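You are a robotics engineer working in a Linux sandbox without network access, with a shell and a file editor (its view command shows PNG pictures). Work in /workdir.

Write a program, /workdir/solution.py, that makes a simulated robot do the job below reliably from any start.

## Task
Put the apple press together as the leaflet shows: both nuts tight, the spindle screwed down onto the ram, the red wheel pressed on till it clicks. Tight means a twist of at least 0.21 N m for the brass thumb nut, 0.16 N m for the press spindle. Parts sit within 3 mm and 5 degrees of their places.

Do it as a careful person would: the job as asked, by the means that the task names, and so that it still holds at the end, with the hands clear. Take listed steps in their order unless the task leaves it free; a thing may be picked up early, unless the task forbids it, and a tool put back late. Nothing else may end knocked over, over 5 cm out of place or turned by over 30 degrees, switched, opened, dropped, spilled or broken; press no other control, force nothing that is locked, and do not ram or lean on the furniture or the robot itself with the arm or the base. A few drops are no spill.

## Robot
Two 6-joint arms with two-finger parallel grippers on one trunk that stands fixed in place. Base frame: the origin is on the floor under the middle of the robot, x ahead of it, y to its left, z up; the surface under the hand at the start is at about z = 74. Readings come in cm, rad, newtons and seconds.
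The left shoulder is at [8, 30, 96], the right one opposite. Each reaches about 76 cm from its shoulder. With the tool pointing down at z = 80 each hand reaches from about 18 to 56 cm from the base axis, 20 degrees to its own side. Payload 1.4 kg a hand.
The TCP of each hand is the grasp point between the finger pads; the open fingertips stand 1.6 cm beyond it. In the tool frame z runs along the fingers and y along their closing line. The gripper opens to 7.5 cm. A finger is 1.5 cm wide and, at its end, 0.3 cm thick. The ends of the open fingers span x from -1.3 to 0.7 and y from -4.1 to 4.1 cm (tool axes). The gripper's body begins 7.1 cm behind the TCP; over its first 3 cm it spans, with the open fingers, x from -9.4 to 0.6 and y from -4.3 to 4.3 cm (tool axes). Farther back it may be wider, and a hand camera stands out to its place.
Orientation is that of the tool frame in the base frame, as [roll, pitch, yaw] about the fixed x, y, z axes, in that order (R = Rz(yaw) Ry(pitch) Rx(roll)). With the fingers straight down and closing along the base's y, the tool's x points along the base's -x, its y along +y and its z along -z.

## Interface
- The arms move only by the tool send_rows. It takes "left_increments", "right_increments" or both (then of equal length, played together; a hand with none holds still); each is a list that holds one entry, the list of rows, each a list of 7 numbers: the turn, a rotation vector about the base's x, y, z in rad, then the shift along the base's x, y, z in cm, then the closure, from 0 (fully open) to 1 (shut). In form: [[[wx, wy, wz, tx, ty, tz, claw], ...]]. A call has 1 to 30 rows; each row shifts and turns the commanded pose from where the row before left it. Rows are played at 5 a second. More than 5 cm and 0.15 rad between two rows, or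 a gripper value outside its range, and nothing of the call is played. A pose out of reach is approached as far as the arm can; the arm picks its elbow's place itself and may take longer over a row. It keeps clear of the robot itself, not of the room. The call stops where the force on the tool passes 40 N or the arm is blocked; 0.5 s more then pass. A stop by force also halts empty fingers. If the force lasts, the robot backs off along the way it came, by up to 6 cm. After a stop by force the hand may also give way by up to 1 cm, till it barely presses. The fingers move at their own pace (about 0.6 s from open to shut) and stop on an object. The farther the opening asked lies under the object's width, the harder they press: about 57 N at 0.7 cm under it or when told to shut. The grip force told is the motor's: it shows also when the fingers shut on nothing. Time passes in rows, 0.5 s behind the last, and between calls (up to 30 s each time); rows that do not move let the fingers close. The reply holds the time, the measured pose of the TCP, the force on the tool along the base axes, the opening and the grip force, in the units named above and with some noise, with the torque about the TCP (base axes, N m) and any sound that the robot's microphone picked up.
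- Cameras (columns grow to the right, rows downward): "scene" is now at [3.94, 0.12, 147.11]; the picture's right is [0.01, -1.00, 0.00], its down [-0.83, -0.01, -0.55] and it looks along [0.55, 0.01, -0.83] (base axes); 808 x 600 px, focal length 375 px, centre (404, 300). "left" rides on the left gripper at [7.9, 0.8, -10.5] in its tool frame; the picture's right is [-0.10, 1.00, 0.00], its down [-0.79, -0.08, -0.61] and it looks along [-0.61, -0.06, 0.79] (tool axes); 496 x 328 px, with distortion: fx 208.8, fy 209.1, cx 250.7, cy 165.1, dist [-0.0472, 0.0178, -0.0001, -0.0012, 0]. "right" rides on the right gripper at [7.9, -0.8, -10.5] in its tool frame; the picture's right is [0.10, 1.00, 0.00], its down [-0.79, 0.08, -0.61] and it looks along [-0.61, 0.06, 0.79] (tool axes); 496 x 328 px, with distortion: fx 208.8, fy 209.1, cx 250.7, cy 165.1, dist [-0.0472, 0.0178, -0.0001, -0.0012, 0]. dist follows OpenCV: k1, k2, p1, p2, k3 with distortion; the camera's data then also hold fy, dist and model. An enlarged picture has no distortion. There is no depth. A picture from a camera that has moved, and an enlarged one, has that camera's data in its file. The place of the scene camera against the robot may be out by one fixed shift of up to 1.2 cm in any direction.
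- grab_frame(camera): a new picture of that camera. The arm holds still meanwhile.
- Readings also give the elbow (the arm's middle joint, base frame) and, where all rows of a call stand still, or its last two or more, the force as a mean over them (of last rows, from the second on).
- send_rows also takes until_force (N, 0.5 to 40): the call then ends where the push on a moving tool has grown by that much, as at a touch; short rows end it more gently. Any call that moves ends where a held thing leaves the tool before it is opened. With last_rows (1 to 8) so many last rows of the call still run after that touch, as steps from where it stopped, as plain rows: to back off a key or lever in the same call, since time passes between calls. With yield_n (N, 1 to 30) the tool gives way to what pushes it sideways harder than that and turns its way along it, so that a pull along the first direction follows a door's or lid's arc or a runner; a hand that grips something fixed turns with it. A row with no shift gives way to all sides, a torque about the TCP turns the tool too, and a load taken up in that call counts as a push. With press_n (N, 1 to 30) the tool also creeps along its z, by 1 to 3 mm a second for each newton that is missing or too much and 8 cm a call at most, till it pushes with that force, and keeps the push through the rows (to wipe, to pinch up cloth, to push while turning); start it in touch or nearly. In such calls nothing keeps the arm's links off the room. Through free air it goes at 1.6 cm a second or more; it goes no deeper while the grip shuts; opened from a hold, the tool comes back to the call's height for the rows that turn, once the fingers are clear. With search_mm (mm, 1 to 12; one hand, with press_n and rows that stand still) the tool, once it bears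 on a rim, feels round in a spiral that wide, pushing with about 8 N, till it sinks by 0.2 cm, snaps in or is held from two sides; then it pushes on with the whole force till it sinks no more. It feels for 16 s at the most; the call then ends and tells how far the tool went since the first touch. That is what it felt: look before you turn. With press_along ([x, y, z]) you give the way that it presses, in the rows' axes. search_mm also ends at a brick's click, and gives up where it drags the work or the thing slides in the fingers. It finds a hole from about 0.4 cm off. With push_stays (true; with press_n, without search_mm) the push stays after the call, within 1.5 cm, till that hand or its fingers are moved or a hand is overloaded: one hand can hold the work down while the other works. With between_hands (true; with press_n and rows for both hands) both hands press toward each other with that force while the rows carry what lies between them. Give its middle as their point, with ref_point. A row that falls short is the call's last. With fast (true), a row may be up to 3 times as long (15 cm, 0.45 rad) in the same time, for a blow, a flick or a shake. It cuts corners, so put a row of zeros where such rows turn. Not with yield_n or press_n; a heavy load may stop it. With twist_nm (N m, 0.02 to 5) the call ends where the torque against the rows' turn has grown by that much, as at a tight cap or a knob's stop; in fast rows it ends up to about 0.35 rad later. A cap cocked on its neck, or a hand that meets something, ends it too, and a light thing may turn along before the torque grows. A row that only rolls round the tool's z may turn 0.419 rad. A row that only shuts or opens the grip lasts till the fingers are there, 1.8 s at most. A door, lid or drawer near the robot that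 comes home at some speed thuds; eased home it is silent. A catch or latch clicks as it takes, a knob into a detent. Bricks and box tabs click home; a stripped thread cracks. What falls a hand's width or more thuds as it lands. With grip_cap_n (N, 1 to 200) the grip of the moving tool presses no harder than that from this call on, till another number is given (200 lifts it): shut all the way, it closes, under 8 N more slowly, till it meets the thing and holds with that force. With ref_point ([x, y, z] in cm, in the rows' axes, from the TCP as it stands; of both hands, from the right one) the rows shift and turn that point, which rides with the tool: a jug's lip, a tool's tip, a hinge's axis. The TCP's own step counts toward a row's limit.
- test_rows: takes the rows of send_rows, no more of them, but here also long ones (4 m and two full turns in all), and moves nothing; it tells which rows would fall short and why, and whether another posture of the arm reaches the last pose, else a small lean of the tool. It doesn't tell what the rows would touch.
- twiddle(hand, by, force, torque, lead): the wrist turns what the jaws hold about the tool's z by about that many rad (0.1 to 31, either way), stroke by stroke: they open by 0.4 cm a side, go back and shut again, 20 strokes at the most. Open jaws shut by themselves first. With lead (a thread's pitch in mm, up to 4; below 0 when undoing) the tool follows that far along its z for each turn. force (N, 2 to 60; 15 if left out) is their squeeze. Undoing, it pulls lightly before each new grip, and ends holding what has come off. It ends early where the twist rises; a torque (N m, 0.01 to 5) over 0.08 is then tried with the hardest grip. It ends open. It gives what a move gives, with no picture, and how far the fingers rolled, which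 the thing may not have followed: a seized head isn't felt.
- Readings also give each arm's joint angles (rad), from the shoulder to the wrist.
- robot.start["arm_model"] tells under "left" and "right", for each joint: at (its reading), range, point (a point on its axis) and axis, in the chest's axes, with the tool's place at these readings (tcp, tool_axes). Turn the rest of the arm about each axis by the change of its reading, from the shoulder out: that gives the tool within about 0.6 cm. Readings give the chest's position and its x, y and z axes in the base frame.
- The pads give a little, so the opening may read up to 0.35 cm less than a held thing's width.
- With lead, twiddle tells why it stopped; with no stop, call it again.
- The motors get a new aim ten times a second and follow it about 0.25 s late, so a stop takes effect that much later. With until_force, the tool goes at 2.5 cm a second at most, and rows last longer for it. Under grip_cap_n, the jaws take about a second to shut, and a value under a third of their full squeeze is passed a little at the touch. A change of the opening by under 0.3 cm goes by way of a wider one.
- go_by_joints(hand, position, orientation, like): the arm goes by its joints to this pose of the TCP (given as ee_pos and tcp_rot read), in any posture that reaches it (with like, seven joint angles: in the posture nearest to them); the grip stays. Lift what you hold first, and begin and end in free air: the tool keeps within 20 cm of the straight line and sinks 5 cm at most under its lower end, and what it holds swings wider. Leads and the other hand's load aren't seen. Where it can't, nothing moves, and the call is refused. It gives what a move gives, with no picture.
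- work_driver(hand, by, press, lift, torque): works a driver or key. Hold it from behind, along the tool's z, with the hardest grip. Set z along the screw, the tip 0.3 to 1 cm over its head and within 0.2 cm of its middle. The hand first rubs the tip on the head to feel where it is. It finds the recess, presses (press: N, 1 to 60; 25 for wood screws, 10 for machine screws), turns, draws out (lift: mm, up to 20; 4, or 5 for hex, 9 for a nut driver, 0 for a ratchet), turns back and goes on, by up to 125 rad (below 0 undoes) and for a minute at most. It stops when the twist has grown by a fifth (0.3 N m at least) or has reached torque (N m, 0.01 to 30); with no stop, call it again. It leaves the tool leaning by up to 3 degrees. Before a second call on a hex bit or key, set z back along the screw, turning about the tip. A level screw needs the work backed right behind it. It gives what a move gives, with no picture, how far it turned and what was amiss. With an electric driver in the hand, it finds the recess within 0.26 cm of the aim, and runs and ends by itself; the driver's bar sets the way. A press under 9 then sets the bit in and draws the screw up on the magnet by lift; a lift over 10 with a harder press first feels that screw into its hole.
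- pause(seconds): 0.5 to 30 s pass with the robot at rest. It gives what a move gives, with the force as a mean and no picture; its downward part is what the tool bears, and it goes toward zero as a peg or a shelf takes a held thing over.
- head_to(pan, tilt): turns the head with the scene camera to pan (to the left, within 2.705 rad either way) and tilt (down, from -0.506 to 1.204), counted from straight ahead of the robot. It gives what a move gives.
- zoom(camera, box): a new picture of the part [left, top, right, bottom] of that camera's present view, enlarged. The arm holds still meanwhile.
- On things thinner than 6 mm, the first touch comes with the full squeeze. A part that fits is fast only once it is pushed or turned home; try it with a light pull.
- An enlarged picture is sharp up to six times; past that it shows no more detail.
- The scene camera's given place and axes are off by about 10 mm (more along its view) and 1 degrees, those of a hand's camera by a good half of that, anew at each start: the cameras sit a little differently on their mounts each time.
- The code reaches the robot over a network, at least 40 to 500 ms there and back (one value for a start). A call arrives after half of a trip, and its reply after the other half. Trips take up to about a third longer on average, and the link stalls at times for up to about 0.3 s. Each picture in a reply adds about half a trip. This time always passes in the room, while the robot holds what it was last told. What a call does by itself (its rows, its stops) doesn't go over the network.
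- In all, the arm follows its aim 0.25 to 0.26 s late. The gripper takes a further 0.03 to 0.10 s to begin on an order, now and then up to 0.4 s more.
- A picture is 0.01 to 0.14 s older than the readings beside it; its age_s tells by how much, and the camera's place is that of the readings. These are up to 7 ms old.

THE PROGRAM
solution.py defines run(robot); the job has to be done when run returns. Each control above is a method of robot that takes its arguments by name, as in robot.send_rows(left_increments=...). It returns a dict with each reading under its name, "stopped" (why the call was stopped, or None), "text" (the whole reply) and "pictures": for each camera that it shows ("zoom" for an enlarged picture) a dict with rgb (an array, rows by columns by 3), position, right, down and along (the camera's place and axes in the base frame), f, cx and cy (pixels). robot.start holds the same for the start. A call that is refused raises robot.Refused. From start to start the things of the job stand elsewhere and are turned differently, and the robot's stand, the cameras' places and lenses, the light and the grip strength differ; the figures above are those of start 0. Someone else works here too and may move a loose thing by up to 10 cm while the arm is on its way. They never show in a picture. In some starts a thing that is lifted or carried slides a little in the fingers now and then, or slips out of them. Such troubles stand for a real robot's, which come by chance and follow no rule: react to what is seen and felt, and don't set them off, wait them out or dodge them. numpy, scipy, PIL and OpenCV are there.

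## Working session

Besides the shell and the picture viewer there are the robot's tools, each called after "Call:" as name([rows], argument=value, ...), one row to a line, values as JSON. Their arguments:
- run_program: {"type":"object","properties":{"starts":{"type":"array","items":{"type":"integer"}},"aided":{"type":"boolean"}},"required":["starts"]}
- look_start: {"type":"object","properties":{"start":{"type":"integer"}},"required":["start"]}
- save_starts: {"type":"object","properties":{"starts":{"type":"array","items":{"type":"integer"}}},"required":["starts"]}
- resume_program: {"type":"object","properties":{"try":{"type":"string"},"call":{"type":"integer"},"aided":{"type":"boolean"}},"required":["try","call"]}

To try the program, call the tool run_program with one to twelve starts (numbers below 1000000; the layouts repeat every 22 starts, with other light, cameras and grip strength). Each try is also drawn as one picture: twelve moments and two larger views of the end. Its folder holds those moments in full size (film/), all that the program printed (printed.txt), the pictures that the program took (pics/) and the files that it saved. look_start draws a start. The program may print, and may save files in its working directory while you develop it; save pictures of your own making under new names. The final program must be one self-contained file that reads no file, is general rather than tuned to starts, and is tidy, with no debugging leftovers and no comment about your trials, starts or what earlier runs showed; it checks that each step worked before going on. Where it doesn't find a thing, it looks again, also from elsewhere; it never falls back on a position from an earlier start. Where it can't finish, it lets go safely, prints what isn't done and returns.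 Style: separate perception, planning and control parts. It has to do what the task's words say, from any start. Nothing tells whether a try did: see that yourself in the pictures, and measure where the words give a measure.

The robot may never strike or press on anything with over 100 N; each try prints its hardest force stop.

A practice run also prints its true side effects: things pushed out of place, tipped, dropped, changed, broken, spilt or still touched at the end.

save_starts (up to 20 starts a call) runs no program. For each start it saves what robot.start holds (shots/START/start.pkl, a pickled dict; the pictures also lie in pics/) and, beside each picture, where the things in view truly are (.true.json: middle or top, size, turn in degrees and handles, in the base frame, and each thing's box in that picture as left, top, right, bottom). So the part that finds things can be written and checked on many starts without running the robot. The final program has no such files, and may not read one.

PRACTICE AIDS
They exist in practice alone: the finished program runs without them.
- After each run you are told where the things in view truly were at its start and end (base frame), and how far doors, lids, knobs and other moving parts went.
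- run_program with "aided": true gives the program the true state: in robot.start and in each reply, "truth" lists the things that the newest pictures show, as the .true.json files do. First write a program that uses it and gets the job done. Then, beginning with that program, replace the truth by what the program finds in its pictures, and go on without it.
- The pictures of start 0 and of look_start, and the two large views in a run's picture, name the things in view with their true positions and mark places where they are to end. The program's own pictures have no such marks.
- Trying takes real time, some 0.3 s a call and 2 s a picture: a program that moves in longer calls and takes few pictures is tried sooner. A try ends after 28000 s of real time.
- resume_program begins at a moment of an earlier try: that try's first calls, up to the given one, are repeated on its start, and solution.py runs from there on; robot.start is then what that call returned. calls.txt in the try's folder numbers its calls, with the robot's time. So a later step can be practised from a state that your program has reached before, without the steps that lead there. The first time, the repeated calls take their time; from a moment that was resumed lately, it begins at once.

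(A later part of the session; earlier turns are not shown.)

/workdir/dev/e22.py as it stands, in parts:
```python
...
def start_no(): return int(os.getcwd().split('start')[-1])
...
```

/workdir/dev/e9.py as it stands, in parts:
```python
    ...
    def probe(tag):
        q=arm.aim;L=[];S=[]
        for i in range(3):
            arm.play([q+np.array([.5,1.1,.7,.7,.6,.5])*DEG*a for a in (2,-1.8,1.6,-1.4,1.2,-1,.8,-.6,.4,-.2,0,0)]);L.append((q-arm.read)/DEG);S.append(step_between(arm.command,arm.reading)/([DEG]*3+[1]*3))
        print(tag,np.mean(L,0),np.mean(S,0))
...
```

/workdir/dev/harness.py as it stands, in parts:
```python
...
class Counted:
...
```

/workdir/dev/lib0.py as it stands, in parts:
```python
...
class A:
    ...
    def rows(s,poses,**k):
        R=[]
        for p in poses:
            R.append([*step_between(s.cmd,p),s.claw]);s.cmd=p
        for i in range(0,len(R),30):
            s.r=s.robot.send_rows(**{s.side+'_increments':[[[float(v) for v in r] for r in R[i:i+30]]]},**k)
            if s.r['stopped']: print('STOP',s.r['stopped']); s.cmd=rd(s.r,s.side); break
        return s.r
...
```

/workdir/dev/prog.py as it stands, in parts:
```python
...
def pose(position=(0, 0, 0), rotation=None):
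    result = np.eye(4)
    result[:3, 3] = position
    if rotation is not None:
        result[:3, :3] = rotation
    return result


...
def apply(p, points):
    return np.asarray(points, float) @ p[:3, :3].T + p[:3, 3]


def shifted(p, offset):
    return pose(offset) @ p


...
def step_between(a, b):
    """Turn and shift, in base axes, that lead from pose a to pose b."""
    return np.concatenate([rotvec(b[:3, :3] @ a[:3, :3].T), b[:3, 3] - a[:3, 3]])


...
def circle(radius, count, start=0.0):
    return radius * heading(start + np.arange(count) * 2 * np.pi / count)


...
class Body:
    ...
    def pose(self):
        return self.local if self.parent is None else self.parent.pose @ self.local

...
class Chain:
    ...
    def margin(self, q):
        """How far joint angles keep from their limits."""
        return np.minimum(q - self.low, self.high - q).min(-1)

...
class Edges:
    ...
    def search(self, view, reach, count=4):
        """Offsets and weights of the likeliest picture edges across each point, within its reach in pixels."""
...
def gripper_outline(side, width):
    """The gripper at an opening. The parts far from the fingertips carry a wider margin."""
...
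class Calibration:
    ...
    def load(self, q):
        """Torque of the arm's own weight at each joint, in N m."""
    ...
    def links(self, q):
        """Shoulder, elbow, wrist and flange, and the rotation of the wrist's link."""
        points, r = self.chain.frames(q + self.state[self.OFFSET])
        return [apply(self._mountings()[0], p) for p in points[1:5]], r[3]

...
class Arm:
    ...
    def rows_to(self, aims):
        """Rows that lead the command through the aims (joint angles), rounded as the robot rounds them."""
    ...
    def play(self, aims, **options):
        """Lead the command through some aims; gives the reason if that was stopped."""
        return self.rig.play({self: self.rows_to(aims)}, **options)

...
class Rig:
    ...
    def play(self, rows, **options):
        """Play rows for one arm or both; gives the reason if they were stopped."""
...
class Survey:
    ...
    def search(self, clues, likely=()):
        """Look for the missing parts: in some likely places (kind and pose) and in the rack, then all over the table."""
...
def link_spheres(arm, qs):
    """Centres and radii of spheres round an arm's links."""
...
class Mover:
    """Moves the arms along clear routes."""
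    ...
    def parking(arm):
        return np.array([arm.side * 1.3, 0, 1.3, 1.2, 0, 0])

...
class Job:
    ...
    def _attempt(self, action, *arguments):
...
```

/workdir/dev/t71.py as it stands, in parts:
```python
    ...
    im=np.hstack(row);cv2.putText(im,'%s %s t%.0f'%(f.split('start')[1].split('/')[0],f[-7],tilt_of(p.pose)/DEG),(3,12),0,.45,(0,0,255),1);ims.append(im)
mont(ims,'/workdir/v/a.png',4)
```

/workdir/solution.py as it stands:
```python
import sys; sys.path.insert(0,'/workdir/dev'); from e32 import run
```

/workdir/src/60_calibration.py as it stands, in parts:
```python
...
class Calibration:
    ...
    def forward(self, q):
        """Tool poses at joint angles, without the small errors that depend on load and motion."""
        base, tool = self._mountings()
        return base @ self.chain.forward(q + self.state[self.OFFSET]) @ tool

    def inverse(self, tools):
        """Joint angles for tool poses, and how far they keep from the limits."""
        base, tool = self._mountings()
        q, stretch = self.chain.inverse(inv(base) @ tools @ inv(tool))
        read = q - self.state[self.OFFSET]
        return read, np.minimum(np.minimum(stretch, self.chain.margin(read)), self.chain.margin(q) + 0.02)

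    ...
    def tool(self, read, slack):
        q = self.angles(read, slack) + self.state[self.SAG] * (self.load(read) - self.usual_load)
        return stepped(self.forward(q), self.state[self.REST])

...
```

```bash
cd /workdir; cat runs/051*/log.txt | cut -c1-700
```

```text
== STEP 2 stave call 36 t 0 real 10:30:28
PLAN stave right w 2.4 lean -70 pinch [0.  0.  8.2] early 0.0 -0.3/-0.0 from [34.4 10.9 74.6] to [ 78.1 -48.9  75.4] rake
CALL 38 [] read [-74.6  -0.5  74.   69.   -0.2  -0. ] aim [-74.8  -0.9  73.9  69.3  -0.4   0.3] joints [-74.6  -0.5   0.   74.   68.9  90.2   0.1] turn [-0.1 -0.1 -0.6] shift [-0.19  0.16  0.2 ]
CALL 39 [] read [ 55.2  24.3  95.9  18.3 -53.8  42.1] aim [ 55.5  24.7  96.7  17.8 -54.3  42.3] joints [ 55.2  24.3   0.   96.   18.2 143.7  42. ] turn [-0.6 -0.  -0.1] shift [-0.2  -0.06 -0.58]
CALL 40 [] read [ 73.5  31.2 102.1   5.5 -61.2  48. ] aim [ 73.7  34.1 104.3   1.  -61.9  48.2] joints [ 73.5  31.3   0.  102.1   5.5 151.2  48. ] turn [-0.4 -0.3 -0.3] shift [-0.11 -0.21 -2.56]
CALL 41 [] read [ 73.4  31.2 102.3   5.1 -61.1  47.7] aim [ 73.5  31.4 102.1   5.5 -61.2  48. ] joints [ 73.4  31.2   0.  102.1   5.4 151.2  47.9] turn [-0.2  0.1 -0.1] shift [-0.06 -0.01 -0.15]
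CALL 42 [] read [ 73.5  31.3 102.2   5.  -61.1  48. ] aim [ 73.7  34.2 104.4   0.8 -61.8  48.2] joints [ 73.5  31.3   0.  102.2   4.9 151.2  47.9] turn [-0.9 -0.2 -0.3] shift [-0.19 -0.33 -2.7 ]
CALL 43 [] read [ 73.5  31.2 102.3   4.7 -61.1  47.8] aim [ 73.7  34.3 104.4   0.8 -61.8  47.9] joints [ 73.5  31.3   0.  102.2   4.9 151.2  47.9] turn [-1.2 -0.2 -0.3] shift [-0.19 -0.35 -2.69]
CALL 44 [] read [ 73.2  31.3 102.3   4.5 -60.9  47.4] aim [ 73.4  34.3 104.3   1.3 -61.5  47.9] joints [ 73.2  31.4   0.  102.2   4.6 150.9  47.5] turn [-1.4  0.1 -0.3] shift [-0.24 -0.48 -2.78]
CALL 45 [] read [ 73.2  31.7 102.4   4.3 -61.8  47.7] aim [ 73.6  34.5 104.7   0.9 -61.8  48.1] joints [ 73.2  31.6   0.  102.6   3.9 151.7  47.5] turn [-1.4  0.5  0.2] shift [-0.45 -0.41 -2.95]
CALL 46 [] read [ 73.2  31.8 103.    3.2 -62.   47.1] aim [ 73.8  34.8 105.    0.7 -61.7  48.2] joints [ 73.1  31.8   0.  103.    3.3 151.9  47.1] turn [-1.3  1.   0.4] shift [-0.68 -0.26 -3.07]
   reach 5 turn [0.5 0.5 0.5] shift [-0.4   0.29 -1.45] F [-0.6  0.6  1.5] w 3.55
 fix 0 r ok rack 0.99/136 stave 1.00/113 | hand turn [-0.1 -0.2  0.3] shift [-0.23  0.17 -0.36] | turn [-0.  -0.   2.5] shift [0.01 0.04 0.01] 0.2s
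CALL 49 [] read [ 72.1  29.3 105.2  -1.2 -59.9  42.1] aim [ 72.5  30.6 107.5  -4.5 -59.1  42.8] joints [ 72.1  29.4   0.  105.1  -1.2 149.9  42.1] turn [0.6 0.7 0.7] shift [-0.51  0.   -1.78]
```

```bash
cd /workdir; cat > dev/e32.py <<'EOF'
from e22 import *
class Stop(BaseException): pass
def run(robot):
    j=load('/workdir/runs/050_start3/s01.pkl',robot)
    _t=Rig.take
    def take(self,reply):
        _t(self,reply);a=self.right
        if self.robot.n in(39,40,42): print('CALL',self.robot.n,reply['text'],list(reply))
        if self.robot.n==41:
            print('links',[p.round(1) for p in a.calibration.links(a.q)[0]],a.pose.round(2))
            print(robot.test_rows(right_increments=[[[0,0,0,0,0,-1,.5]]*4])['text'])
        if self.robot.n>41: raise Stop
    Rig.take=take
    try: j._attempt(j._step)
    except Stop: pass
EOF

```

```text
(no output)
```

Call:
resume_program(try="050_start3", call=36)

```text
start 3: the program ran to its end; ended at 102 s after 7 calls; force stops 0; side effects: none; picture: runs/052_start3/film.png
truly, at the start (base frame, cm): oak stave middle [34.3, 23.3, 79.6], turned -90.0 degrees; oak stave middle [34.3, 19.1, 79.6], turned -90.0 degrees; oak stave middle [34.3, 14.9, 79.6], turned -90.0 degrees; oak stave middle [34.3, 10.7, 79.6], turned -90.0 degrees; oak stave middle [39.5, 23.3, 79.6], turned -90.0 degrees; oak stave middle [39.5, 19.1, 79.6], turned -90.0 degrees; oak stave middle [39.5, 14.9, 79.6], turned -90.0 degrees; oak stave middle [39.5, 10.7, 79.6], turned -90.0 degrees; oak stave middle [44.7, 23.3, 79.6], turned -90.0 degrees; oak stave middle [44.7, 19.1, 79.6], turned -90.0 degrees; oak stave middle [44.7, 14.9, 79.6], turned -90.0 degrees; oak stave middle [44.7, 10.7, 79.6], turned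 -90.0 degrees; black hoop middle [58.3, 19.4, 74.8], turned 109.0 degrees; flanged hoop middle [51.5, -32.4, 74.8], turned 170.0 degrees; pressing ram middle [35.8, -1.2, 78.9], turned -82.0 degrees; cross beam middle [34.7, -32.7, 75.6], turned -89.0 degrees
truly, at the end (base frame, cm): oak stave middle [34.3, 23.3, 79.6], turned -90.0 degrees; oak stave middle [34.3, 19.1, 79.6], turned -90.0 degrees; oak stave middle [34.3, 14.9, 79.6], turned -90.0 degrees; oak stave middle [34.3, 10.7, 79.6], turned -90.0 degrees; oak stave middle [39.5, 23.3, 79.6], turned -90.0 degrees; oak stave middle [39.5, 19.1, 79.6], turned -90.0 degrees; oak stave middle [39.5, 14.9, 79.6], turned -90.0 degrees; oak stave middle [39.5, 10.7, 79.6], turned -90.0 degrees; oak stave middle [44.7, 23.3, 79.6], turned -90.0 degrees; oak stave middle [44.7, 19.1, 79.6], turned -90.0 degrees; oak stave middle [44.7, 14.9, 79.6], turned -90.0 degrees; oak stave middle [44.7, 10.7, 79.6], turned -90.0 degrees; black hoop middle [58.3, 19.4, 74.8], turned 109.0 degrees; flanged hoop middle [51.5, -32.4, 74.8], turned 170.0 degrees; pressing ram middle [35.4, -8.6, 78.9], turned -77.0 degrees; cross beam middle [34.7, -32.7, 75.6], turned -89.0 degrees
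```

```bash
cd /workdir; cat runs/052*/log.txt | cut -c1-900; ls runs/052*/film
```

```text
== STEP 2 stave call 36 t 0 real 10:31:58
PLAN stave right w 2.4 lean -70 pinch [0.  0.  8.2] early 0.0 -0.3/-0.0 from [34.4 10.9 74.6] to [ 78.1 -48.9  75.4] rake
CALL 39 time_s: 97.2
left_ee_pos: [15.25, 63.58, 113.14]
left_tcp_rot: [3.138, 0.646, -1.843]
left_ft_force: [1.6, -1.0, -1.6]
left_wrist_torque: [0.05, 0.01, 0.01]
left_width: 3.05
left_gripper_force: 0.0
left_joint angles: [-1.3, 0.002, 0.0, 1.288, 1.208, 1.573, -0.002]
left_elbow: [6.49, 31.99, 122.4]
right_ee_pos: [42.78, 2.4, 96.07]
right_tcp_rot: [-3.129, 1.112, 3.002]
right_ft_force: [2.8, 3.8, 1.9]
right_wrist_torque: [-0.12, 0.12, 0.09]
right_width: 3.05
right_gripper_force: 0.1
right_joint angles: [0.962, 0.422, 0.0, 1.676, 0.318, 2.508, 0.731]
right_elbow: [13.29, -19.5, 120.1]
right joints allow a turn about the tool's z of: [1.222, -2.793]
chest position: [0.01, -0.0, 96.0]
chest axes: [[1.0, 0.0, 0.0], [0.0, 1.0, 0.0], [0.0, 0.0, 1.0]]
head pan, tilt: [0.002, 0.949] ['stopped', 'text', 'time_s', 'left_ee_pos', 'left_tcp_rot', 'left_ft_force', 'left_wrist_torque', 'left_width', 'left_gripper_force', 'left_joint angles', 'left_elbow', 'right_ee_pos', 'right_tcp_rot', 'right_ft_force', 'right_wrist_torque', 'right_width', 'right_gripper_force', 'right_joint angles', 'right_elbow', "right joints allow a turn about the tool's z of", 'chest position', 'chest axes', 'head pan, tilt', 'pictures']
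CALL 40 time_s: 99.2
left_ee_pos: [15.24, 63.58, 113.16]
left_tcp_rot: [3.138, 0.646, -1.843]
left_ft_force: [1.3, -0.6, -1.4]
left_wrist_torque: [0.04, -0.01, 0.08]
left_width: 3.05
left_gripper_force: 0.1
left_joint angles: [-1.3, 0.002, 0.0, 1.286, 1.208, 1.573, -0.002]
left_elbow: [6.49, 31.99, 122.4]
right_ee_pos: [31.92, 11.83, 90.41]
right_tcp_rot: [3.013, 1.201, 3.06]
right_ft_force: [0.6, 0.8, 2.2]
right_wrist_torque: [-0.11, 0.11, 0.04]
right_width: 3.05
right_gripper_force: 0.1
right_joint angles: [1.285, 0.548, 0.0, 1.78, 0.094, 2.644, 0.838]
right_elbow: [10.39, -14.91, 118.5]
right hand out of reach, approached as far as the arm can: row 6 (row 6: the arm would meet the robot's body; short by 1.0 cm and 0.0 rad)
right joints allow a turn about the tool's z of: [1.222, -2.967]
chest position: [0.01, -0.0, 96.0]
chest axes: [[1.0, 0.0, 0.0], [0.0, 1.0, 0.0], [0.0, 0.0, 1.0]]
head pan, tilt: [0.002, 0.949] ['stopped', 'text', 'time_s', 'left_ee_pos', 'left_tcp_rot', 'left_ft_force', 'left_wrist_torque', 'left_width', 'left_gripper_force', 'left_joint angles', 'left_elbow', 'right_ee_pos', 'right_tcp_rot', 'right_ft_force', 'right_wrist_torque', 'right_width', 'right_gripper_force', 'right_joint angles', 'right_elbow', 'right hand out of reach, approached as far as the arm can', "right joints allow a turn about the tool's z of", 'chest position', 'chest axes', 'head pan, tilt', 'pictures']
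links [array([  8.1, -27.7,  96. ]), array([ 11.9, -14.2, 118.4]), array([ 18.1,   6.8, 105.8]), array([19.3, 11. , 99.8])] [[-0.34 -0.    0.94 33.52]
 [-0.01  1.   -0.   10.9 ]
 [-0.94 -0.01 -0.34 90.07]
 [ 0.    0.    0.    1.  ]]
right hand would fall short: row 2, 3, 4 (row 2: the arm would meet the robot's body; short by 1.0 cm and 0.0 rad; no clear posture reaches the last pose from here; it does with the tool turned by [0.087, 0.0, 0.244] rad about the base axes)
CALL 42 time_s: 102.0
left_ee_pos: [15.23, 63.58, 113.18]
left_tcp_rot: [3.138, 0.646, -1.843]
left_ft_force: [1.2, 0.6, -2.2]
left_wrist_torque: [0.04, 0.02, 0.09]
left_width: 3.05
left_gripper_force: 0.2
left_joint angles: [-1.302, 0.0, 0.0, 1.286, 1.208, 1.573, -0.002]
left_elbow: [6.51, 31.91, 122.4]
right_ee_pos: [32.0, 11.94, 90.4]
right_tcp_rot: [2.986, 1.203, 3.035]
right_ft_force: [-0.2, 0.7, 2.7]
right_wrist_torque: [-0.04, -0.02, -0.02]
right_width: 3.55
right_gripper_force: 0.1
right_joint angles: [1.283, 0.548, 0.0, 1.784, 0.079, 2.644, 0.836]
right_elbow: [10.51, -14.9, 118.5]
right hand out of reach, approached as far as the arm can: row 1 (row 1: the arm would meet the robot's body; short by 2.0 cm and 0.0 rad)
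right joints allow a turn about the tool's z of: [1.222, -2.967]
chest position: [0.01, -0.0, 96.0]
chest axes: [[1.0, 0.0, 0.0], [0.0, 1.0, 0.0], [0.0, 0.0, 1.0]]
head pan, tilt: [0.002, 0.949] ['stopped', 'text', 'time_s', 'left_ee_pos', 'left_tcp_rot', 'left_ft_force', 'left_wrist_torque', 'left_width', 'left_gripper_force', 'left_joint angles', 'left_elbow', 'right_ee_pos', 'right_tcp_rot', 'right_ft_force', 'right_wrist_torque', 'right_width', 'right_gripper_force', 'right_joint angles', 'right_elbow', 'right hand out of reach, approached as far as the arm can', "right joints allow a turn about the tool's z of", 'chest position', 'chest axes', 'head pan, tilt', 'pictures']
00_78s.png
01_78s.png
02_90s.png
03_90s.png
04_90s.png
05_90s.png
06_97s.png
07_97s.png
08_97s.png
09_97s.png
10_102s.png
11_102s.png
```

View /workdir/runs/052_start3/film.png

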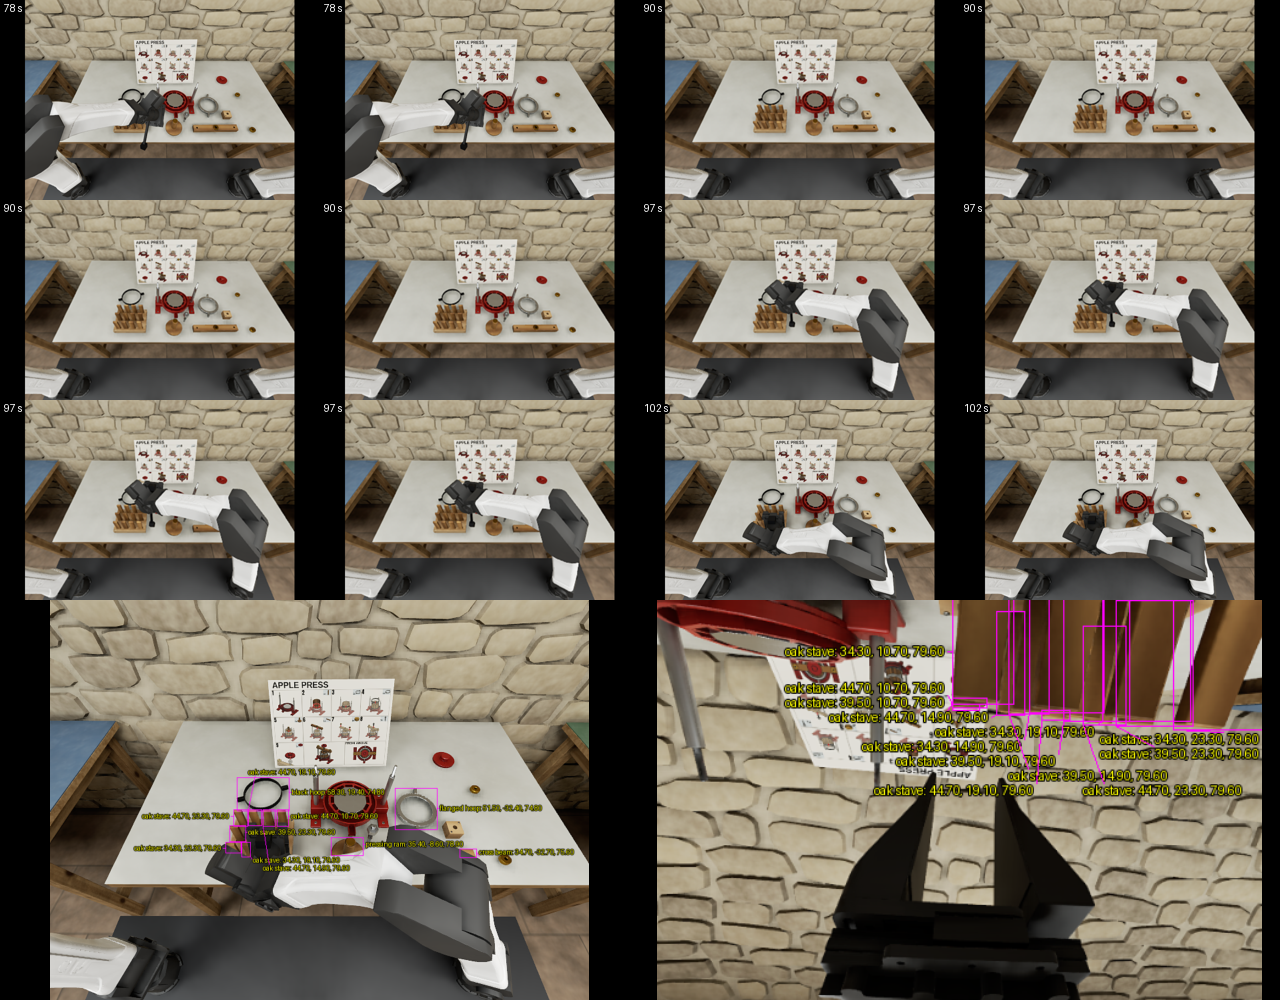

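```bash
cd /workdir; cat > dev/e33.py <<'EOF'
from e22 import *
import re
def run(robot):
    rig=Rig(Counted(robot));rng=np.random.default_rng(start_no());out=[]
    for arm in rig.arms:
        other=rig.other(arm)
        rig.play({other:other.rows_to([other.chain.inverse(shifted(other.command,9*Z))[0],Mover.parking(other)])})
        q0=arm.chain.inverse(tool((45,arm.side*20,100),0,35))[0]
        rig.play({arm:arm.rows_to([arm.chain.inverse(shifted(arm.command,5*Z))[0],q0])})
        n=0
        while n<220:
            T=tool((rng.uniform(40,46),arm.side*rng.uniform(-18,55),rng.uniform(76,105)),rng.uniform(-50,50),rng.uniform(-10,85),rng.choice([0,0,rng.uniform(-90,90)]))
            qs,m=arm.chain.inverse(np.array([shifted(T,-k*X) for k in range(0,22)]))
            if m.min()<0.05 or arm.chain.margin(qs[:10]).min()<0.03: continue
            n+=1
            mids=arm.chain.forward(np.linspace(q0,qs[0],4)[1:]);rows=[];c=arm.command
            for t in mids: rows.append([*step_between(c,t),0.5]);c=t
            rows+=[[0,0,0,-1.0,0,0,.5]]*27
            try: txt=robot.test_rows(**{arm.name+'_increments':[[[float(v) for v in r] for r in rows]]})['text']
            except robot.Refused as e: txt='refused '+str(e)
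            out.append((arm.name,T,txt))
    pickle.dump((rig,out),open('probe.pkl','wb'))
EOF
echo "import sys; sys.path.insert(0,'/workdir/dev'); from e33 import run" > solution.py; cat src/50_models.py src/60_calibration.py
```

```text
# =============================================================================
# Shapes of the parts (origin: middle of the underside) and of the grippers
# =============================================================================

TABLE_TOP = 74.0
RING_TOP, POCKET_FLOOR, POCKET_RADIUS = 6.0, 4.0, 5.6
POST_Y, POST_TOP, STUD_TOP = 10.8, 17.5, 21.7
STAVE_LENGTH, HOOP_HEIGHT, BEAM_HEIGHT, BUSH_TOP = 10.0, 1.6, 2.6, 3.2
RAM_HEIGHT, NUT_HEIGHT, HEX_BOTTOM, HEX_TOP, PIN_TOP = 9.8, 1.7, 7.3, 8.95, 10.3
RACK_TOP, FOOT_TOP = 2.8, 0.63
LEAFLET_LEAN = pose((0, 0, 0.2), rot(Y * 31 * DEG))
LEAFLET_REDS = [(16.3, 4.6), (15.3, 5), (14.3, 4.6), (-12.6, 5.7), (-12.6, 4.2), (-11.9, 5), (-13.3, 5), (-8.9, 6.4), (-8.9, 3.4),
                (-16.3, 6.4), (-16.3, 3.4), (2.6, 8), (0.3, 2.5), (4.8, 3.9), (13.2, 20), (17.9, 21.6), (15.3, 20.5)]
RACK_SLOTS = [(x, y, 0.6) for x in (-5.2, 0, 5.2) for y in (-6.3, -2.1, 2.1, 6.3)]


def press_frame():
    """Tray, spout, feet and posts of the base."""
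    solids = [Tube(RED, 8.58, 3.0, 5.2, 8.1), Tube(RED, 8.2, 3.0, 3.6), box(RED, (-11.6, -8.1), (-1.08, 1.08), (3.3, 4.68))]
    for side in (-1, 1):
        at = pose((0, side * POST_Y, 0))
        solids += [Tube(STEEL, 0.79, 3.73, POST_TOP - 0.04, at=at), Tube(STEEL, 0.38, POST_TOP - 0.04, STUD_TOP - 0.04, at=at),
                   box(RED, (-1.85, 1.85), (side * 8.1, side * 12.54), (0, 3.73)),
                   box(RED, (-6.89, 6.89), (side * 9.29, side * 12.54), (0, FOOT_TOP))]
    return solids


def press_ring():
    """The ring of twelve pockets round the steel plate."""
    top, slope, slot = RING_TOP - 0.05, np.tan(15 * DEG), 1.235
    solids = [prism(STEEL, circle(5.08 / np.cos(15 * DEG), 12, 15 * DEG), top - 0.05, top),
              prism(RED, circle(5.07 / np.cos(15 * DEG), 12, 15 * DEG), 3.5, top - 0.05)]
    wall = [(r, side * slope * r) for r in (6.14, 6.76) for side in (-1, 1)]
    wedge = [(slot / slope, slot), (6.16, slot), rot(Z * 30 * DEG) @ (6.16, -slot, 0)]
    for number in range(12):
        solids += [prism(RED, outline, 3.5, top, upright(0, 0, 0, number * 30 * DEG)) for outline in (wall, wedge)]
    return solids


def hoop_solids(material, lip=None):
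    top = HOOP_HEIGHT - 0.07
    solids = [Tube(material, 6.61, 0, top, 6.35)]
    solids += [box(material, (side * 6.56, side * 9.0), (-0.48, 0.48), (0, top)) for side in (-1, 1)]
    return solids + ([Tube(material, 6.59, top - 0.1, top - 0.001, lip)] if lip else [])


def beam_solids():
    top = BEAM_HEIGHT - 0.05
    holes = [Tube(BLACK, 0.47, top, top + 0.005, at=pose((side * POST_Y, 0, 0))) for side in (-1, 1)]
    return [box(WOOD, (-12.8, 12.8), (-1.8, 1.8), (0, top)), Tube(BRASS, 1.48, top, BUSH_TOP - 0.08, 0.775)] + holes


SHAPES = {
    "table": [box(TABLE, (15, 110), (-85, 85), (-4, 0))],
    "press": press_frame() + press_ring(),
    "leaflet": [box(ROOM, (0, 0.3), (-21, 21), (0, 30), LEAFLET_LEAN)],
    "rack": [box(WOOD, (-7.17, 7.17), (-9.24, 9.24), (0, RACK_TOP))],
    "block": [box(WOOD, (-2.2, 2.2), (-2.2, 2.2), (0, 3.3)), Tube(BLACK, 0.65, 3.3, 3.305)],
    "stave": [box(WOOD, (-0.495, 0.495), (-1.18, 1.18), (0.01, STAVE_LENGTH - 0.02), bevel=0.12)],
    "black hoop": hoop_solids(BLACK),
    "flanged hoop": hoop_solids(STEEL, 5.2),
    "ram": [Tube(WOOD, 4.89, 0, 1.4), Tube(WOOD, 1.48, 1.4, 9.2), Tube(BRASS, 1.16, 9.2, RAM_HEIGHT - 0.08)],
    "beam": beam_solids(),
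    "nut": [Tube(BRASS, 1.545, 0.57, NUT_HEIGHT - 0.08), Tube(BRASS, 1.47, 0.5, NUT_HEIGHT, 0.47), Tube(BRASS, 0.885, 0.04, 0.5)],
    "spindle": [Tube(STEEL, 0.54, 0, 3.4), Tube(STEEL, 0.68, 3.4, HEX_BOTTOM),
                prism(STEEL, circle(1.38 / np.cos(30 * DEG), 6), HEX_BOTTOM, HEX_TOP - 0.04),
                Tube(STEEL, 0.55, HEX_TOP - 0.04, PIN_TOP - 0.06)],
    "wheel": [Tube(RED, 3.98, 0, 0.79), Tube(RED, 1.59, 0.79, 2.36)],
}
STAVE_TOP = [box(WOOD, (-0.495, 0.495), (-1.18, 1.18), (STAVE_LENGTH - 0.06, STAVE_LENGTH - 0.02), bevel=0.12)]
BULK = {"press": press_frame() + [Tube(RED, 6.95, 0, RING_TOP)],
        "leaflet": [Hull(ROOM, [(x, y, z) for y in (-21.5, 21.5) for x, z in ((-0.7, 0), (15, 26.8), (17, 26.8), (17, 0))])]}
# The least turn about its upright axis after which a thing looks the same; 0 for a round one.
PERIODS = {"press": 360 * DEG, "leaflet": 360 * DEG, "rack": 180 * DEG, "block": 90 * DEG, "stave": 180 * DEG,
           "black hoop": 180 * DEG, "flanged hoop": 180 * DEG, "beam": 180 * DEG, "spindle": 60 * DEG, "ram": 0, "nut": 0, "wheel": 0}
WEIGHTS = {"stave": 0.17, "black hoop": 1.8, "flanged hoop": 2.1, "ram": 1.3, "beam": 2.0, "nut": 0.9, "spindle": 1.5, "wheel": 1.5}


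def lying(kind, turn):
    """How a thing rests on a table after a turn (rotation vector in degrees), with its middle over the origin."""
    where = pose(rotation=rot(np.multiply(turn, DEG)))
    points = apply(where, np.vstack([solid.edges(1e3 * Z, 0.2)[0] for solid in SHAPES[kind]]))
    return shifted(where, -np.append((points.min(0) + points.max(0))[:2] / 2, points[:, 2].min()))


FALLEN = {kind: [lying(kind, turn) for turn in turns] for kind, turns in {
    "stave": [(0, 90, 0), (90, 0, 0)], "black hoop": [], "flanged hoop": [(180, 0, 0)], "ram": [(0, 113.5, 0)],
    "beam": [(90, 0, 0)], "nut": [(0, 40, 0), (0, 90, 0), (180, 0, 0)], "spindle": [(0, 81.8, 0)], "wheel": [(180, 0, 0)]}.items()}


def rests_of(kind):
    """All the ways in which a thing can rest on a table, upright first."""
    return [np.eye(4), *FALLEN[kind]]


# Cross-sections of a finger: z, inner y, outer y, front x inside and outside, back x.
FINGER = np.array([(1.5, 0.0, 0.288, 0.7, 0.74, -0.49), (-1.0, 0.057, 0.75, 0.91, 0.65, -2.68),
                   (-5.47, 0.38, 2.547, 0.894, 0.69, -6.85), (-6.32, 0.514, 2.35, 0.62, 0.75, -8.7)])
ROLL_AXIS = -4.4
CAMERA_BOX = np.array([9.05, 0.9, -11.95])


def finger_solids(sign):
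    sections = [[(front, sign * inner, z), (edge, sign * outer, z), (back, sign * inner, z), (back + 0.03, sign * outer * 0.97, z)]
                for z, inner, outer, front, edge, back in FINGER]
    return [Hull(ROBOT, a + b) for a, b in zip(sections, sections[1:])]


def carriage_solids(sign, in_front):
    slide = (-1.75, 0.62) if in_front else (-9.4, -7.0)
    return [box(ROBOT, (-8.7, 0.62), (sign * 0.5, sign * 2.35), (-7.5, -6.32)),
            box(ROBOT, slide, (-sign * 3.48, sign * 0.5), (-7.5, -6.32))]


def palm_solids(side):
    return [box(ROBOT, (-9.3, 0.3), (-4.15, 4.15), (-9.0, -7.4)), Tube(ROBOT, 2.85, -19, -9, at=pose((ROLL_AXIS, 0, 0))),
            box(ROBOT, (-9.45, -6.9), (-1.45, 1.45), (-12, -9)),
            Tube(ROBOT, 1.6, -1.6, 1.6, at=pose(CAMERA_BOX * (1, side, 1))),
            rod(np.array([-1, 0.2 * side, -12]), CAMERA_BOX * (1, side, 1), 0.7)]


class Outline:
    """Spheres that stand for a moving thing in clearance checks."""

    def __init__(self, spheres):
        spheres = np.array(spheres, float).reshape(-1, 4)
        self.points, self.radii = spheres[:, :3], spheres[:, 3]

    def __add__(self, other):
        return Outline(np.column_stack([np.vstack([self.points, other.points]), np.append(self.radii, other.radii)]))

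    def moved(self, where):
        return Outline(np.column_stack([apply(where, self.points), self.radii]))

    def grown(self, margin):
        return Outline(np.column_stack([self.points, self.radii + margin]))


def string_of(a, b, radius, spacing):
    """Spheres in a row from a to b."""
    count = int(np.ceil(np.linalg.norm(np.subtract(b, a)) / spacing)) + 1
    return [(*point, radius) for point in np.linspace(a, b, count)]


@functools.lru_cache(maxsize=None)
def gripper_outline(side, width):
    """The gripper at an opening. The parts far from the fingertips carry a wider margin."""
    spheres = []
    for z in (1.38, 0.9, 0.4, -0.1, -0.6, -1.2, -1.9, -2.7, -3.6, -4.5, -5.4, -6.8):
        inner, outer, front, _, back = (np.interp(-z, -FINGER[:, 0], FINGER[:, k]) for k in range(1, 6))
        radius = (outer - inner) / 2
        for sign in (-1, 1):
            y = sign * (width / 2 + inner + radius)
            spheres += string_of((front - 0.7 * radius, y, z), (back + 0.7 * radius, y, z),
                                 radius + 0.04 * max(-z - 1, 0), max(1.3 * radius, 0.45))
    slide = max(4.15, width / 2 + 2.3) - 1.0
    for x in (-8.5, -6.4, -4.4, -2.4, -0.3):
        spheres += string_of((x, -3.2, -8.0), (x, 3.2, -8.0), 1.5, 1.7)
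    for x in (-8.5, -0.3):
        spheres += string_of((x, -slide, -7.2), (x, slide, -7.2), 1.3, 1.3)
    camera = CAMERA_BOX * (1, side, 1)
    spheres += string_of((ROLL_AXIS, 0, -11), (ROLL_AXIS, 0, -17), 3.6, 2.1) + [(-8.2, 0, -10.6, 2.6), (*camera, 2.2)]
    return Outline(spheres + string_of((-1, 0.2 * side, -12), camera, 1.1, 1.3))


@functools.lru_cache(maxsize=None)
def part_outline(kind):
    eye = np.array([0, 0, 1e3])
    points = np.vstack([solid.edges(eye, 0.9)[0] for solid in SHAPES[kind]])
    if kind in ("ram", "spindle"):
        points = np.vstack([points, [sphere[:3] for sphere in string_of((0, 0, 0), (0, 0, 9), 0, 1)]])
    return Outline(np.column_stack([points, np.zeros(len(points))]))


# =============================================================================
# Calibration: from the motors' readings to the true pose of a tool
# =============================================================================

class Calibration:
    """A Kalman filter over an arm's errors, fed with what its hand camera sees.

    Its state holds the joints' offsets, their sag under load and their play,
    an error of the base and of the tool, and a rest that fades as the arm moves.
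    """

    OFFSET, SAG, PLAY, BASE, TOOL, REST = (slice(k, k + 6) for k in range(0, 36, 6))
    REST_COV = spread(0.15, 0.08)

    def __init__(self, chain):
        self.chain = chain
        self.state = np.zeros(36)
        self.state[self.PLAY] = -DEG * np.array([0.16, 0.05, 0.05, 0.06, 0.07, 0.04])
        joints = DEG * np.array([2, 2, 2, 3, 3, 3, 0, 0.05, 0.08, 0.4, 0.4, 0, 0.07, 0.04, 0.04, 0.05, 0.05, 0.03])
        self.cov = block_diag(np.diag(joints ** 2), spread((0.5, 0.5, 0), 1.3), spread(0.5, 0.2), self.REST_COV)
        self.usual_load = self.load(np.array([0, 0.4, 1.5, 0.6, 0, 0]))

    def load(self, q):
        """Torque of the arm's own weight at each joint, in N m."""
        points, r = self.chain.frames(q)
        axes = np.array([Z, r[1][:, 1], r[2][:, 1], r[3][:, 1], -r[4][:, 0], r[5][:, 2]])
        centres = np.array([points[0], (points[1] + points[2]) / 2, (points[2] + points[3]) / 2,
                            points[3] + r[3] @ (-3, 0, 5), points[4] + 2 * r[4][:, 2], points[5] + 8 * r[5][:, 2]])
        weights = np.outer([0, 0.137, 0.098, 0.044, 0.039, 0.069], -Z)
        return np.array([axes[j] @ np.cross(centres[j:] - points[j], weights[j:]).sum(0) for j in range(6)])

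    def _mountings(self):
        base, tool = self.state[self.BASE], self.state[self.TOOL]
        return shifted(turned(np.eye(4), base[:3], self.chain.origin), base[3:]), stepped(np.eye(4), tool)

    def forward(self, q):
        """Tool poses at joint angles, without the small errors that depend on load and motion."""
        base, tool = self._mountings()
        return base @ self.chain.forward(q + self.state[self.OFFSET]) @ tool

    def inverse(self, tools):
        """Joint angles for tool poses, and how far they keep from the limits."""
        base, tool = self._mountings()
        q, stretch = self.chain.inverse(inv(base) @ tools @ inv(tool))
        read = q - self.state[self.OFFSET]
        return read, np.minimum(np.minimum(stretch, self.chain.margin(read)), self.chain.margin(q) + 0.02)

    def links(self, q):
        """Shoulder, elbow, wrist and flange, and the rotation of the wrist's link."""
        points, r = self.chain.frames(q + self.state[self.OFFSET])
        return [apply(self._mountings()[0], p) for p in points[1:5]], r[3]

    def angles(self, read, slack):
        """The angles behind the joints' play; slack tells on which side of it each motor lies."""
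        return read + self.state[self.PLAY] * slack

    def tool(self, read, slack):
        q = self.angles(read, slack) + self.state[self.SAG] * (self.load(read) - self.usual_load)
        return stepped(self.forward(q), self.state[self.REST])

    def _slopes(self, read, slack):
        joints = self.chain.jacobian(read + self.state[self.OFFSET])
        tool = self.forward(read)
        base = np.eye(6)
        base[3:, :3] = np.cross(np.eye(3), tool[:3, 3] - self.chain.origin).T
        return np.hstack([joints, joints * (self.load(read) - self.usual_load), joints * slack, base,
                          block_diag(tool[:3, :3], tool[:3, :3]), np.eye(6)])

    def doubt(self, read, slack):
        slopes = self._slopes(read, slack)
        return slopes @ self.cov @ slopes.T

    def fade(self, share):
        """Forget a share of the rest."""
        keep = np.ones(36)
        keep[self.REST] = np.sqrt(1 - share)
        self.state *= keep
        self.cov *= np.outer(keep, keep)
        self.cov[self.REST, self.REST] += share * self.REST_COV

    def learn(self, read, slack, seen, seen_cov):
        """Take in a tool pose that was fitted with this filter's doubt as its prior."""
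        slopes, prior = self._slopes(read, slack), self.doubt(read, slack)
        gain = self.cov @ slopes.T @ np.linalg.inv(prior)
        for _ in range(2):
            self.state += gain @ step_between(self.tool(read, slack), seen)
        self.cov -= gain @ (prior - seen_cov) @ gain.T
        self.cov = (self.cov + self.cov.T) / 2
```

Call:
run_program(starts=[3])

```text
start 3: the program ran to its end; ended at 129 s after 444 calls; force stops 0; side effects: none; picture: runs/053_start3/film.png
truly, at the start (base frame, cm): oak stave middle [34.3, 23.3, 79.6], turned -90.0 degrees; oak stave middle [34.3, 19.1, 79.6], turned -90.0 degrees; oak stave middle [34.3, 14.9, 79.6], turned -90.0 degrees; oak stave middle [34.3, 10.7, 79.6], turned -90.0 degrees; oak stave middle [39.5, 23.3, 79.6], turned -90.0 degrees; oak stave middle [39.5, 19.1, 79.6], turned -90.0 degrees; oak stave middle [39.5, 14.9, 79.6], turned -90.0 degrees; oak stave middle [39.5, 10.7, 79.6], turned -90.0 degrees; oak stave middle [44.7, 23.3, 79.6], turned -90.0 degrees; oak stave middle [44.7, 19.1, 79.6], turned -90.0 degrees; oak stave middle [44.7, 14.9, 79.6], turned -90.0 degrees; oak stave middle [44.7, 10.7, 79.6], turned -90.0 degrees; black hoop middle [58.3, 19.4, 74.8], turned 109.0 degrees; flanged hoop middle [51.5, -32.4, 74.8], turned 170.0 degrees; pressing ram middle [35.8, -1.2, 78.9], turned -82.0 degrees; cross beam middle [34.7, -32.7, 75.6], turned -89.0 degrees
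truly, at the end (base frame, cm): oak stave middle [34.3, 23.3, 79.6], turned -90.0 degrees; oak stave middle [34.3, 19.1, 79.6], turned -90.0 degrees; oak stave middle [34.3, 14.9, 79.6], turned -90.0 degrees; oak stave middle [34.3, 10.7, 79.6], turned -90.0 degrees; oak stave middle [39.5, 23.3, 79.6], turned -90.0 degrees; oak stave middle [39.5, 19.1, 79.6], turned -90.0 degrees; oak stave middle [39.5, 14.9, 79.6], turned -90.0 degrees; oak stave middle [39.5, 10.7, 79.6], turned -90.0 degrees; oak stave middle [44.7, 23.3, 79.6], turned -90.0 degrees; oak stave middle [44.7, 19.1, 79.6], turned -90.0 degrees; oak stave middle [44.7, 14.9, 79.6], turned -90.0 degrees; oak stave middle [44.7, 10.7, 79.6], turned -90.0 degrees; black hoop middle [58.3, 19.4, 74.8], turned 109.0 degrees; flanged hoop middle [51.5, -32.4, 74.8], turned 170.0 degrees; pressing ram middle [35.8, -1.2, 78.9], turned -82.0 degrees; cross beam middle [34.7, -32.7, 75.6], turned -89.0 degrees
```

```bash
cd /workdir/dev; cat > t80.py <<'EOF'
from e22 import *
import re,collections
rig,out=pickle.load(open('/workdir/runs/053_start3/probe.pkl','rb'))
C=collections.Counter();S=[]
for name,T,txt in out:
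    m=re.search(r'\(row (\d+): ([^;)]*)',txt)
    C[m.group(2) if m else txt[:60]]+=1
    arm=rig.left if name=='left' else rig.right
    if m and int(m.group(1))>4:
        k=int(m.group(1))-3;S.append((arm,shifted(T,-(k-0.5)*X),m.group(2)))
print(C)
rows=[]
for arm,T,why in S:
    if 'body' not in why and 'itself' not in why: continue
    q=arm.chain.inverse(T)[0];o=gripper_outline(arm.side,3.7);l,r=link_spheres(arm,q[None])
    P=np.vstack([apply(T,o.points),l[0,:7]]);R=np.append(o.radii,r[:7])
    rows.append((P,R,T,q,arm.side,why))
pickle.dump(rows,open('body.pkl','wb'))
from scipy.optimize import least_squares
def gap(b,P,R):
    d=np.column_stack([P[:,0]-b[0],np.abs(P[:,1])-b[1],P[:,2]-b[2],b[3]-P[:,2]])
    return (np.linalg.norm(np.maximum(d,0),axis=1)+np.minimum(d.max(1),0)-R)
f=least_squares(lambda b:[gap(b,P,R).min() for P,R,*_ in rows],[17,45,90,80],loss='soft_l1');print(f.x,len(rows))
res=f.fun;print(np.percentile(res,[0,5,25,50,75,95,100]))
for k in np.argsort(res)[[*range(6),*range(-14,0)]]:
    P,R,T,q,side,why=rows[k];g=gap(f.x,P,R);i=g.argmin();print('%.1f'%res[k],i-len(P),P[i].round(1),R[i],T[:3,3].round(1),(q/DEG).round(),side,why)
EOF
python3 t80.py
```

```text
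Counter({"the arm would meet the robot's body": 236, 'every row is in reach': 127, 'joint 4 at its end (1 is at the shoulder': 34, 'joint 6 at its end (1 is at the shoulder': 32, 'joint 3 at its end (1 is at the shoulder': 6, 'joint 4, 6 at its end (1 is at the shoulder': 3, 'joint 3, 4 at its end (1 is at the shoulder': 1, 'the arm would meet the other arm': 1})
[15.41 44.81 89.53 80.1 ] 236
[-4.59 -3.59 -0.83 -0.14  0.97  5.42 12.36]
-4.6 -17 [  5.1 -17.3  87.1] 2.2 [ 18.6 -10.9  85.9] [ 76. -25. 161.  11. -37.  43.] -1 the arm would meet the robot's body
-4.5 -17 [10.9 23.8 87.3] 2.2 [21.9 18.4 78.5] [-37.  -2. 157.   9.   4. -14.] 1 the arm would meet the robot's body
-4.5 -17 [ 10.  -19.1  87.3] 2.2 [ 24.2 -18.5  91.9] [ 71. -44. 166.  17. -64.  46.] -1 the arm would meet the robot's body
-4.4 -17 [11.3 29.  87.4] 2.2 [26.3 27.5 87.2] [-12. -59. 172.  15.   8.  -6.] 1 the arm would meet the robot's body
-4.3 -17 [ 11.4 -31.1  87.4] 2.2 [ 22.1 -40.4  82.3] [-28. -29. 167.  10.  -9.  14.] -1 the arm would meet the robot's body
-4.1 -17 [ 10.  -14.   87.6] 2.2 [ 21.2 -23.6  84.5] [ 50. -16. 154.  46. -41.  96.] -1 the arm would meet the robot's body
5.2 -212 [14.3 33.  94.9] 0.15372 [14.8 35.  96.3] [  9. -26. 130.  82.   4.  34.] 1 the arm would meet the robot's body
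5.4 -17 [ 10.  -36.3  97.1] 2.2 [ 24.  -31.   98.1] [-32. -61. 148.  48.  39. -33.] -1 the arm would meet the robot's body
5.5 -211 [ 15.8 -37.1  95.2] 0.15372 [ 16.9 -37.1  97.4] [-16. -65. 142.  72.   2. -82.] -1 the arm would meet the robot's body
5.6 -17 [ 2.2 -5.1 97.3] 2.2 [ 16.4  -3.4 101.9] [ 99.  -4. 116.  72. -71. 101.] -1 the arm would meet the robot's body
5.7 -17 [10.4 23.3 97.4] 2.2 [ 23.5  27.9 103.2] [-65. -45. 139.  81.  75. -84.] 1 the arm would meet the robot's body
5.9 -17 [ 10.6 -23.5  97.7] 2.2 [ 22.9 -14.9  95.8] [ 48. -44. 146.  34. -12.  12.] -1 the arm would meet the robot's body
6.1 -215 [16.2 24.3 95.7] 0.15372 [17.  26.1 97.2] [-19. -48. 135.  71.  -0.   1.] 1 the arm would meet the robot's body
6.8 -17 [ 13.  -29.7  98.5] 2.2 [ 26.6 -30.6  92.1] [ -0. -31. 142.  42.  -3.   7.] -1 the arm would meet the robot's body
7.6 -215 [15.5 27.4 97.3] 0.15372 [16.6 27.2 99.5] [ -1. -62. 134.  84. -24.  97.] 1 the arm would meet the robot's body
7.8 -17 [13.  30.2 99.5] 2.2 [ 27.2  28.7 104.2] [ -6. -70. 148.  31.   3.  -1.] 1 the arm would meet the robot's body
8.0 -17 [10.  25.2 99.7] 2.2 [24.8 24.3 97.4] [-29. -48. 142.  46.  19. -21.] 1 the arm would meet the robot's body
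8.5 -17 [ 11.6  30.6 100.2] 2.2 [25.4 25.3 97.8] [-11. -49. 142.  45.  -5.   5.] 1 the arm would meet the robot's body
10.2 -17 [  7.8  28.3 102. ] 2.2 [ 22.5  25.3 102.6] [-30. -64. 138.  52.  18. -13.] 1 the arm would meet the robot's body
12.4 -118 [ 17.2 -25.3 102.5] 0.6947908277404922 [ 20.8 -25.7 103.5] [ 83. -41. 136.  82. -61.   9.] -1 the arm would meet the robot's body
```

```bash
cd /workdir/dev; cat > t81.py <<'EOF'
from e22 import *
import re
rows=pickle.load(open('body.pkl','rb'))
rig,out=pickle.load(open('/workdir/runs/053_start3/probe.pkl','rb'))
O=rig.left.chain.origin;print(O,rig.right.chain.origin,rig.left.chain.low/DEG,rig.left.chain.high/DEG,rig.right.chain.low/DEG,rig.right.chain.high/DEG)
from scipy.optimize import least_squares
def sd(d): return np.linalg.norm(np.maximum(d,0),axis=1)+np.minimum(d.max(1),0)
def gaps(b,P,R):
    a=sd(np.column_stack([P[:,0]-b[0],np.abs(P[:,1])-b[1],P[:,2]-b[2],b[3]-P[:,2]]))-R
    c=sd(np.column_stack([np.hypot(P[:,0]-b[6],np.abs(P[:,1])-b[7])-b[4],P[:,2]-b[5],b[2]-1-P[:,2]]))-R
    return a,c
f=least_squares(lambda b:[np.minimum(*gaps(b,P,R)).min() for P,R,*_ in rows],[17,45,87,82,6,100,8,28],loss='soft_l1');print(f.x,len(rows))
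res=f.fun;print(np.percentile(res,[0,5,25,50,75,95,100]))
for k in np.argsort(res)[[*range(6),*range(-14,0)]]:
    P,R,T,q,side,why=rows[k];a,c=gaps(f.x,P,R);g=np.minimum(a,c);i=g.argmin();print('%.1f'%res[k],'plate' if a[i]<c[i] else 'col',i-len(P),P[i].round(1),'%.1f'%R[i],T[:3,3].round(1),(q/DEG).round(),side)
im=np.full((900,1500,3),255,'uint8')
for P,R,T,q,side,why in rows:
    a,c=gaps(f.x,P,R);g=np.minimum(a,c);i=g.argmin();col=(0,0,255) if a[i]<c[i] else (255,0,0)
    cv2.circle(im,(int(P[i,0]*22+100),int(850-(P[i,2]-70)*22)),int(R[i]*22),col,1)
    cv2.circle(im,(int(P[i,0]*12+900),int(850-abs(P[i,1])*12)),int(R[i]*12),col,1)
for x in range(0,30,5): cv2.putText(im,str(x),(x*22+95,890),0,.5,0);cv2.putText(im,str(x),(x*12+895,890),0,.5,0)
for z in range(70,110,5): cv2.putText(im,str(z),(10,855-(z-70)*22),0,.5,0)
for z in range(0,70,10): cv2.putText(im,str(z),(820,855-z*12),0,.5,0)
cv2.imwrite('/workdir/v/a.png',cv2.resize(im,None,fx=.7,fy=.7,interpolation=cv2.INTER_AREA))
EOF
python3 t81.py
```

```text
[ 6.01 30.   96.  ] [  6.01 -30.    96.  ] [-173.  -88.    2.  -88.  -88. -118.] [148. 118. 175.  88.  88. 118.] [-148.  -88.    2.  -88.  -88. -118.] [173. 118. 175.  88.  88. 118.]
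[ 15.68  44.96  86.21  79.73   5.9  101.01   5.11  29.61] 236
[-1.85 -1.5  -0.68 -0.07  0.66  1.71  8.87]
-1.8 col -17 [ 11.1 -31.5  89.8] 2.2 [ 24.8 -29.4  84. ] [  1. -32. 163.  19.   2.  -4.] -1
-1.8 col -17 [11.3 29.  87.4] 2.2 [26.3 27.5 87.2] [-12. -59. 172.  15.   8.  -6.] 1
-1.8 plate -21 [ 16.3 -46.   87.5] 3.6 [ 24.5 -42.   77.2] [-67.  22. 154.  10.  60. -96.] -1
-1.8 col -17 [ 10.9 -32.1  89.7] 2.2 [ 22.3 -27.7  80.9] [  3. -16. 160.  20.   7.  -9.] -1
-1.7 col -17 [ 10.7  32.7 101.2] 2.2 [16.9 41.6 90.8] [ 70. -24. 142.  54. -18. -13.] 1
-1.6 col -17 [ 9.9 25.3 89.7] 2.2 [19.7 24.4 78.4] [-18.  -0. 156.  21.   1. -18.] 1
1.6 plate -93 [18.2 32.4 87. ] 1.1 [20.7 30.6 82.5] [ 11.  -9. 151.  37.   1. -35.] 1
1.7 plate -202 [17.6  4.5 86.3] 0.2 [19.3  3.2 87.2] [-51.  11. 119.  50.  -8. -85.] 1
1.8 col -35 [14.3 29.  94.8] 1.5 [19.8 30.1 88.3] [-21. -46. 156.  55.  31. -71.] 1
1.9 plate -87 [ 18.4 -29.6  87.9] 1.2 [ 22.1 -29.2  82.9] [ -4. -19. 156.  35.  -7.  63.] -1
2.0 col -87 [ 13.9  31.8 101.7] 1.2 [14.8 35.  96.3] [  9. -26. 130.  82.   4.  34.] 1
2.0 plate -105 [18.2 28.5 87.5] 0.9 [20.8 28.6 83.7] [ 10. -12. 150.  46.   1. -74.] 1
2.1 plate -139 [18.1 31.  87.2] 0.5 [20.6 30.4 85.5] [-14. -25. 153.  49.  -1.  76.] 1
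2.1 col -87 [ 14.2 -31.1  99.6] 1.2 [ 16.9 -29.2  94.2] [ -9. -31. 135.  75.  -1.  40.] -1
2.5 col -87 [ 14.6 -27.6  99.1] 1.2 [ 16.8 -25.2  93.7] [  2. -27. 136.  74.   4.  50.] -1
2.5 plate -81 [ 19.4 -21.5  86.4] 1.2 [ 24.1 -21.8  82.1] [ 36. -13. 156.  20.  -4. -37.] -1
2.6 col -17 [ 15.   25.8 101.8] 2.2 [17.2 35.9 90.8] [ 42. -34. 144.  63.   0. -47.] 1
3.5 col -35 [ 12.5 -24.  104.7] 1.5 [ 20.8 -25.7 103.5] [ 83. -41. 136.  82. -61.   9.] -1
8.0 plate -17 [ 5.7 -5.6 96.4] 2.2 [ 16.9 -12.1 104. ] [-96.   6. 120. -17.  69. -18.] 1
8.9 plate -17 [ 2.2 -5.1 97.3] 2.2 [ 16.4  -3.4 101.9] [ 99.  -4. 116.  72. -71. 101.] -1
```

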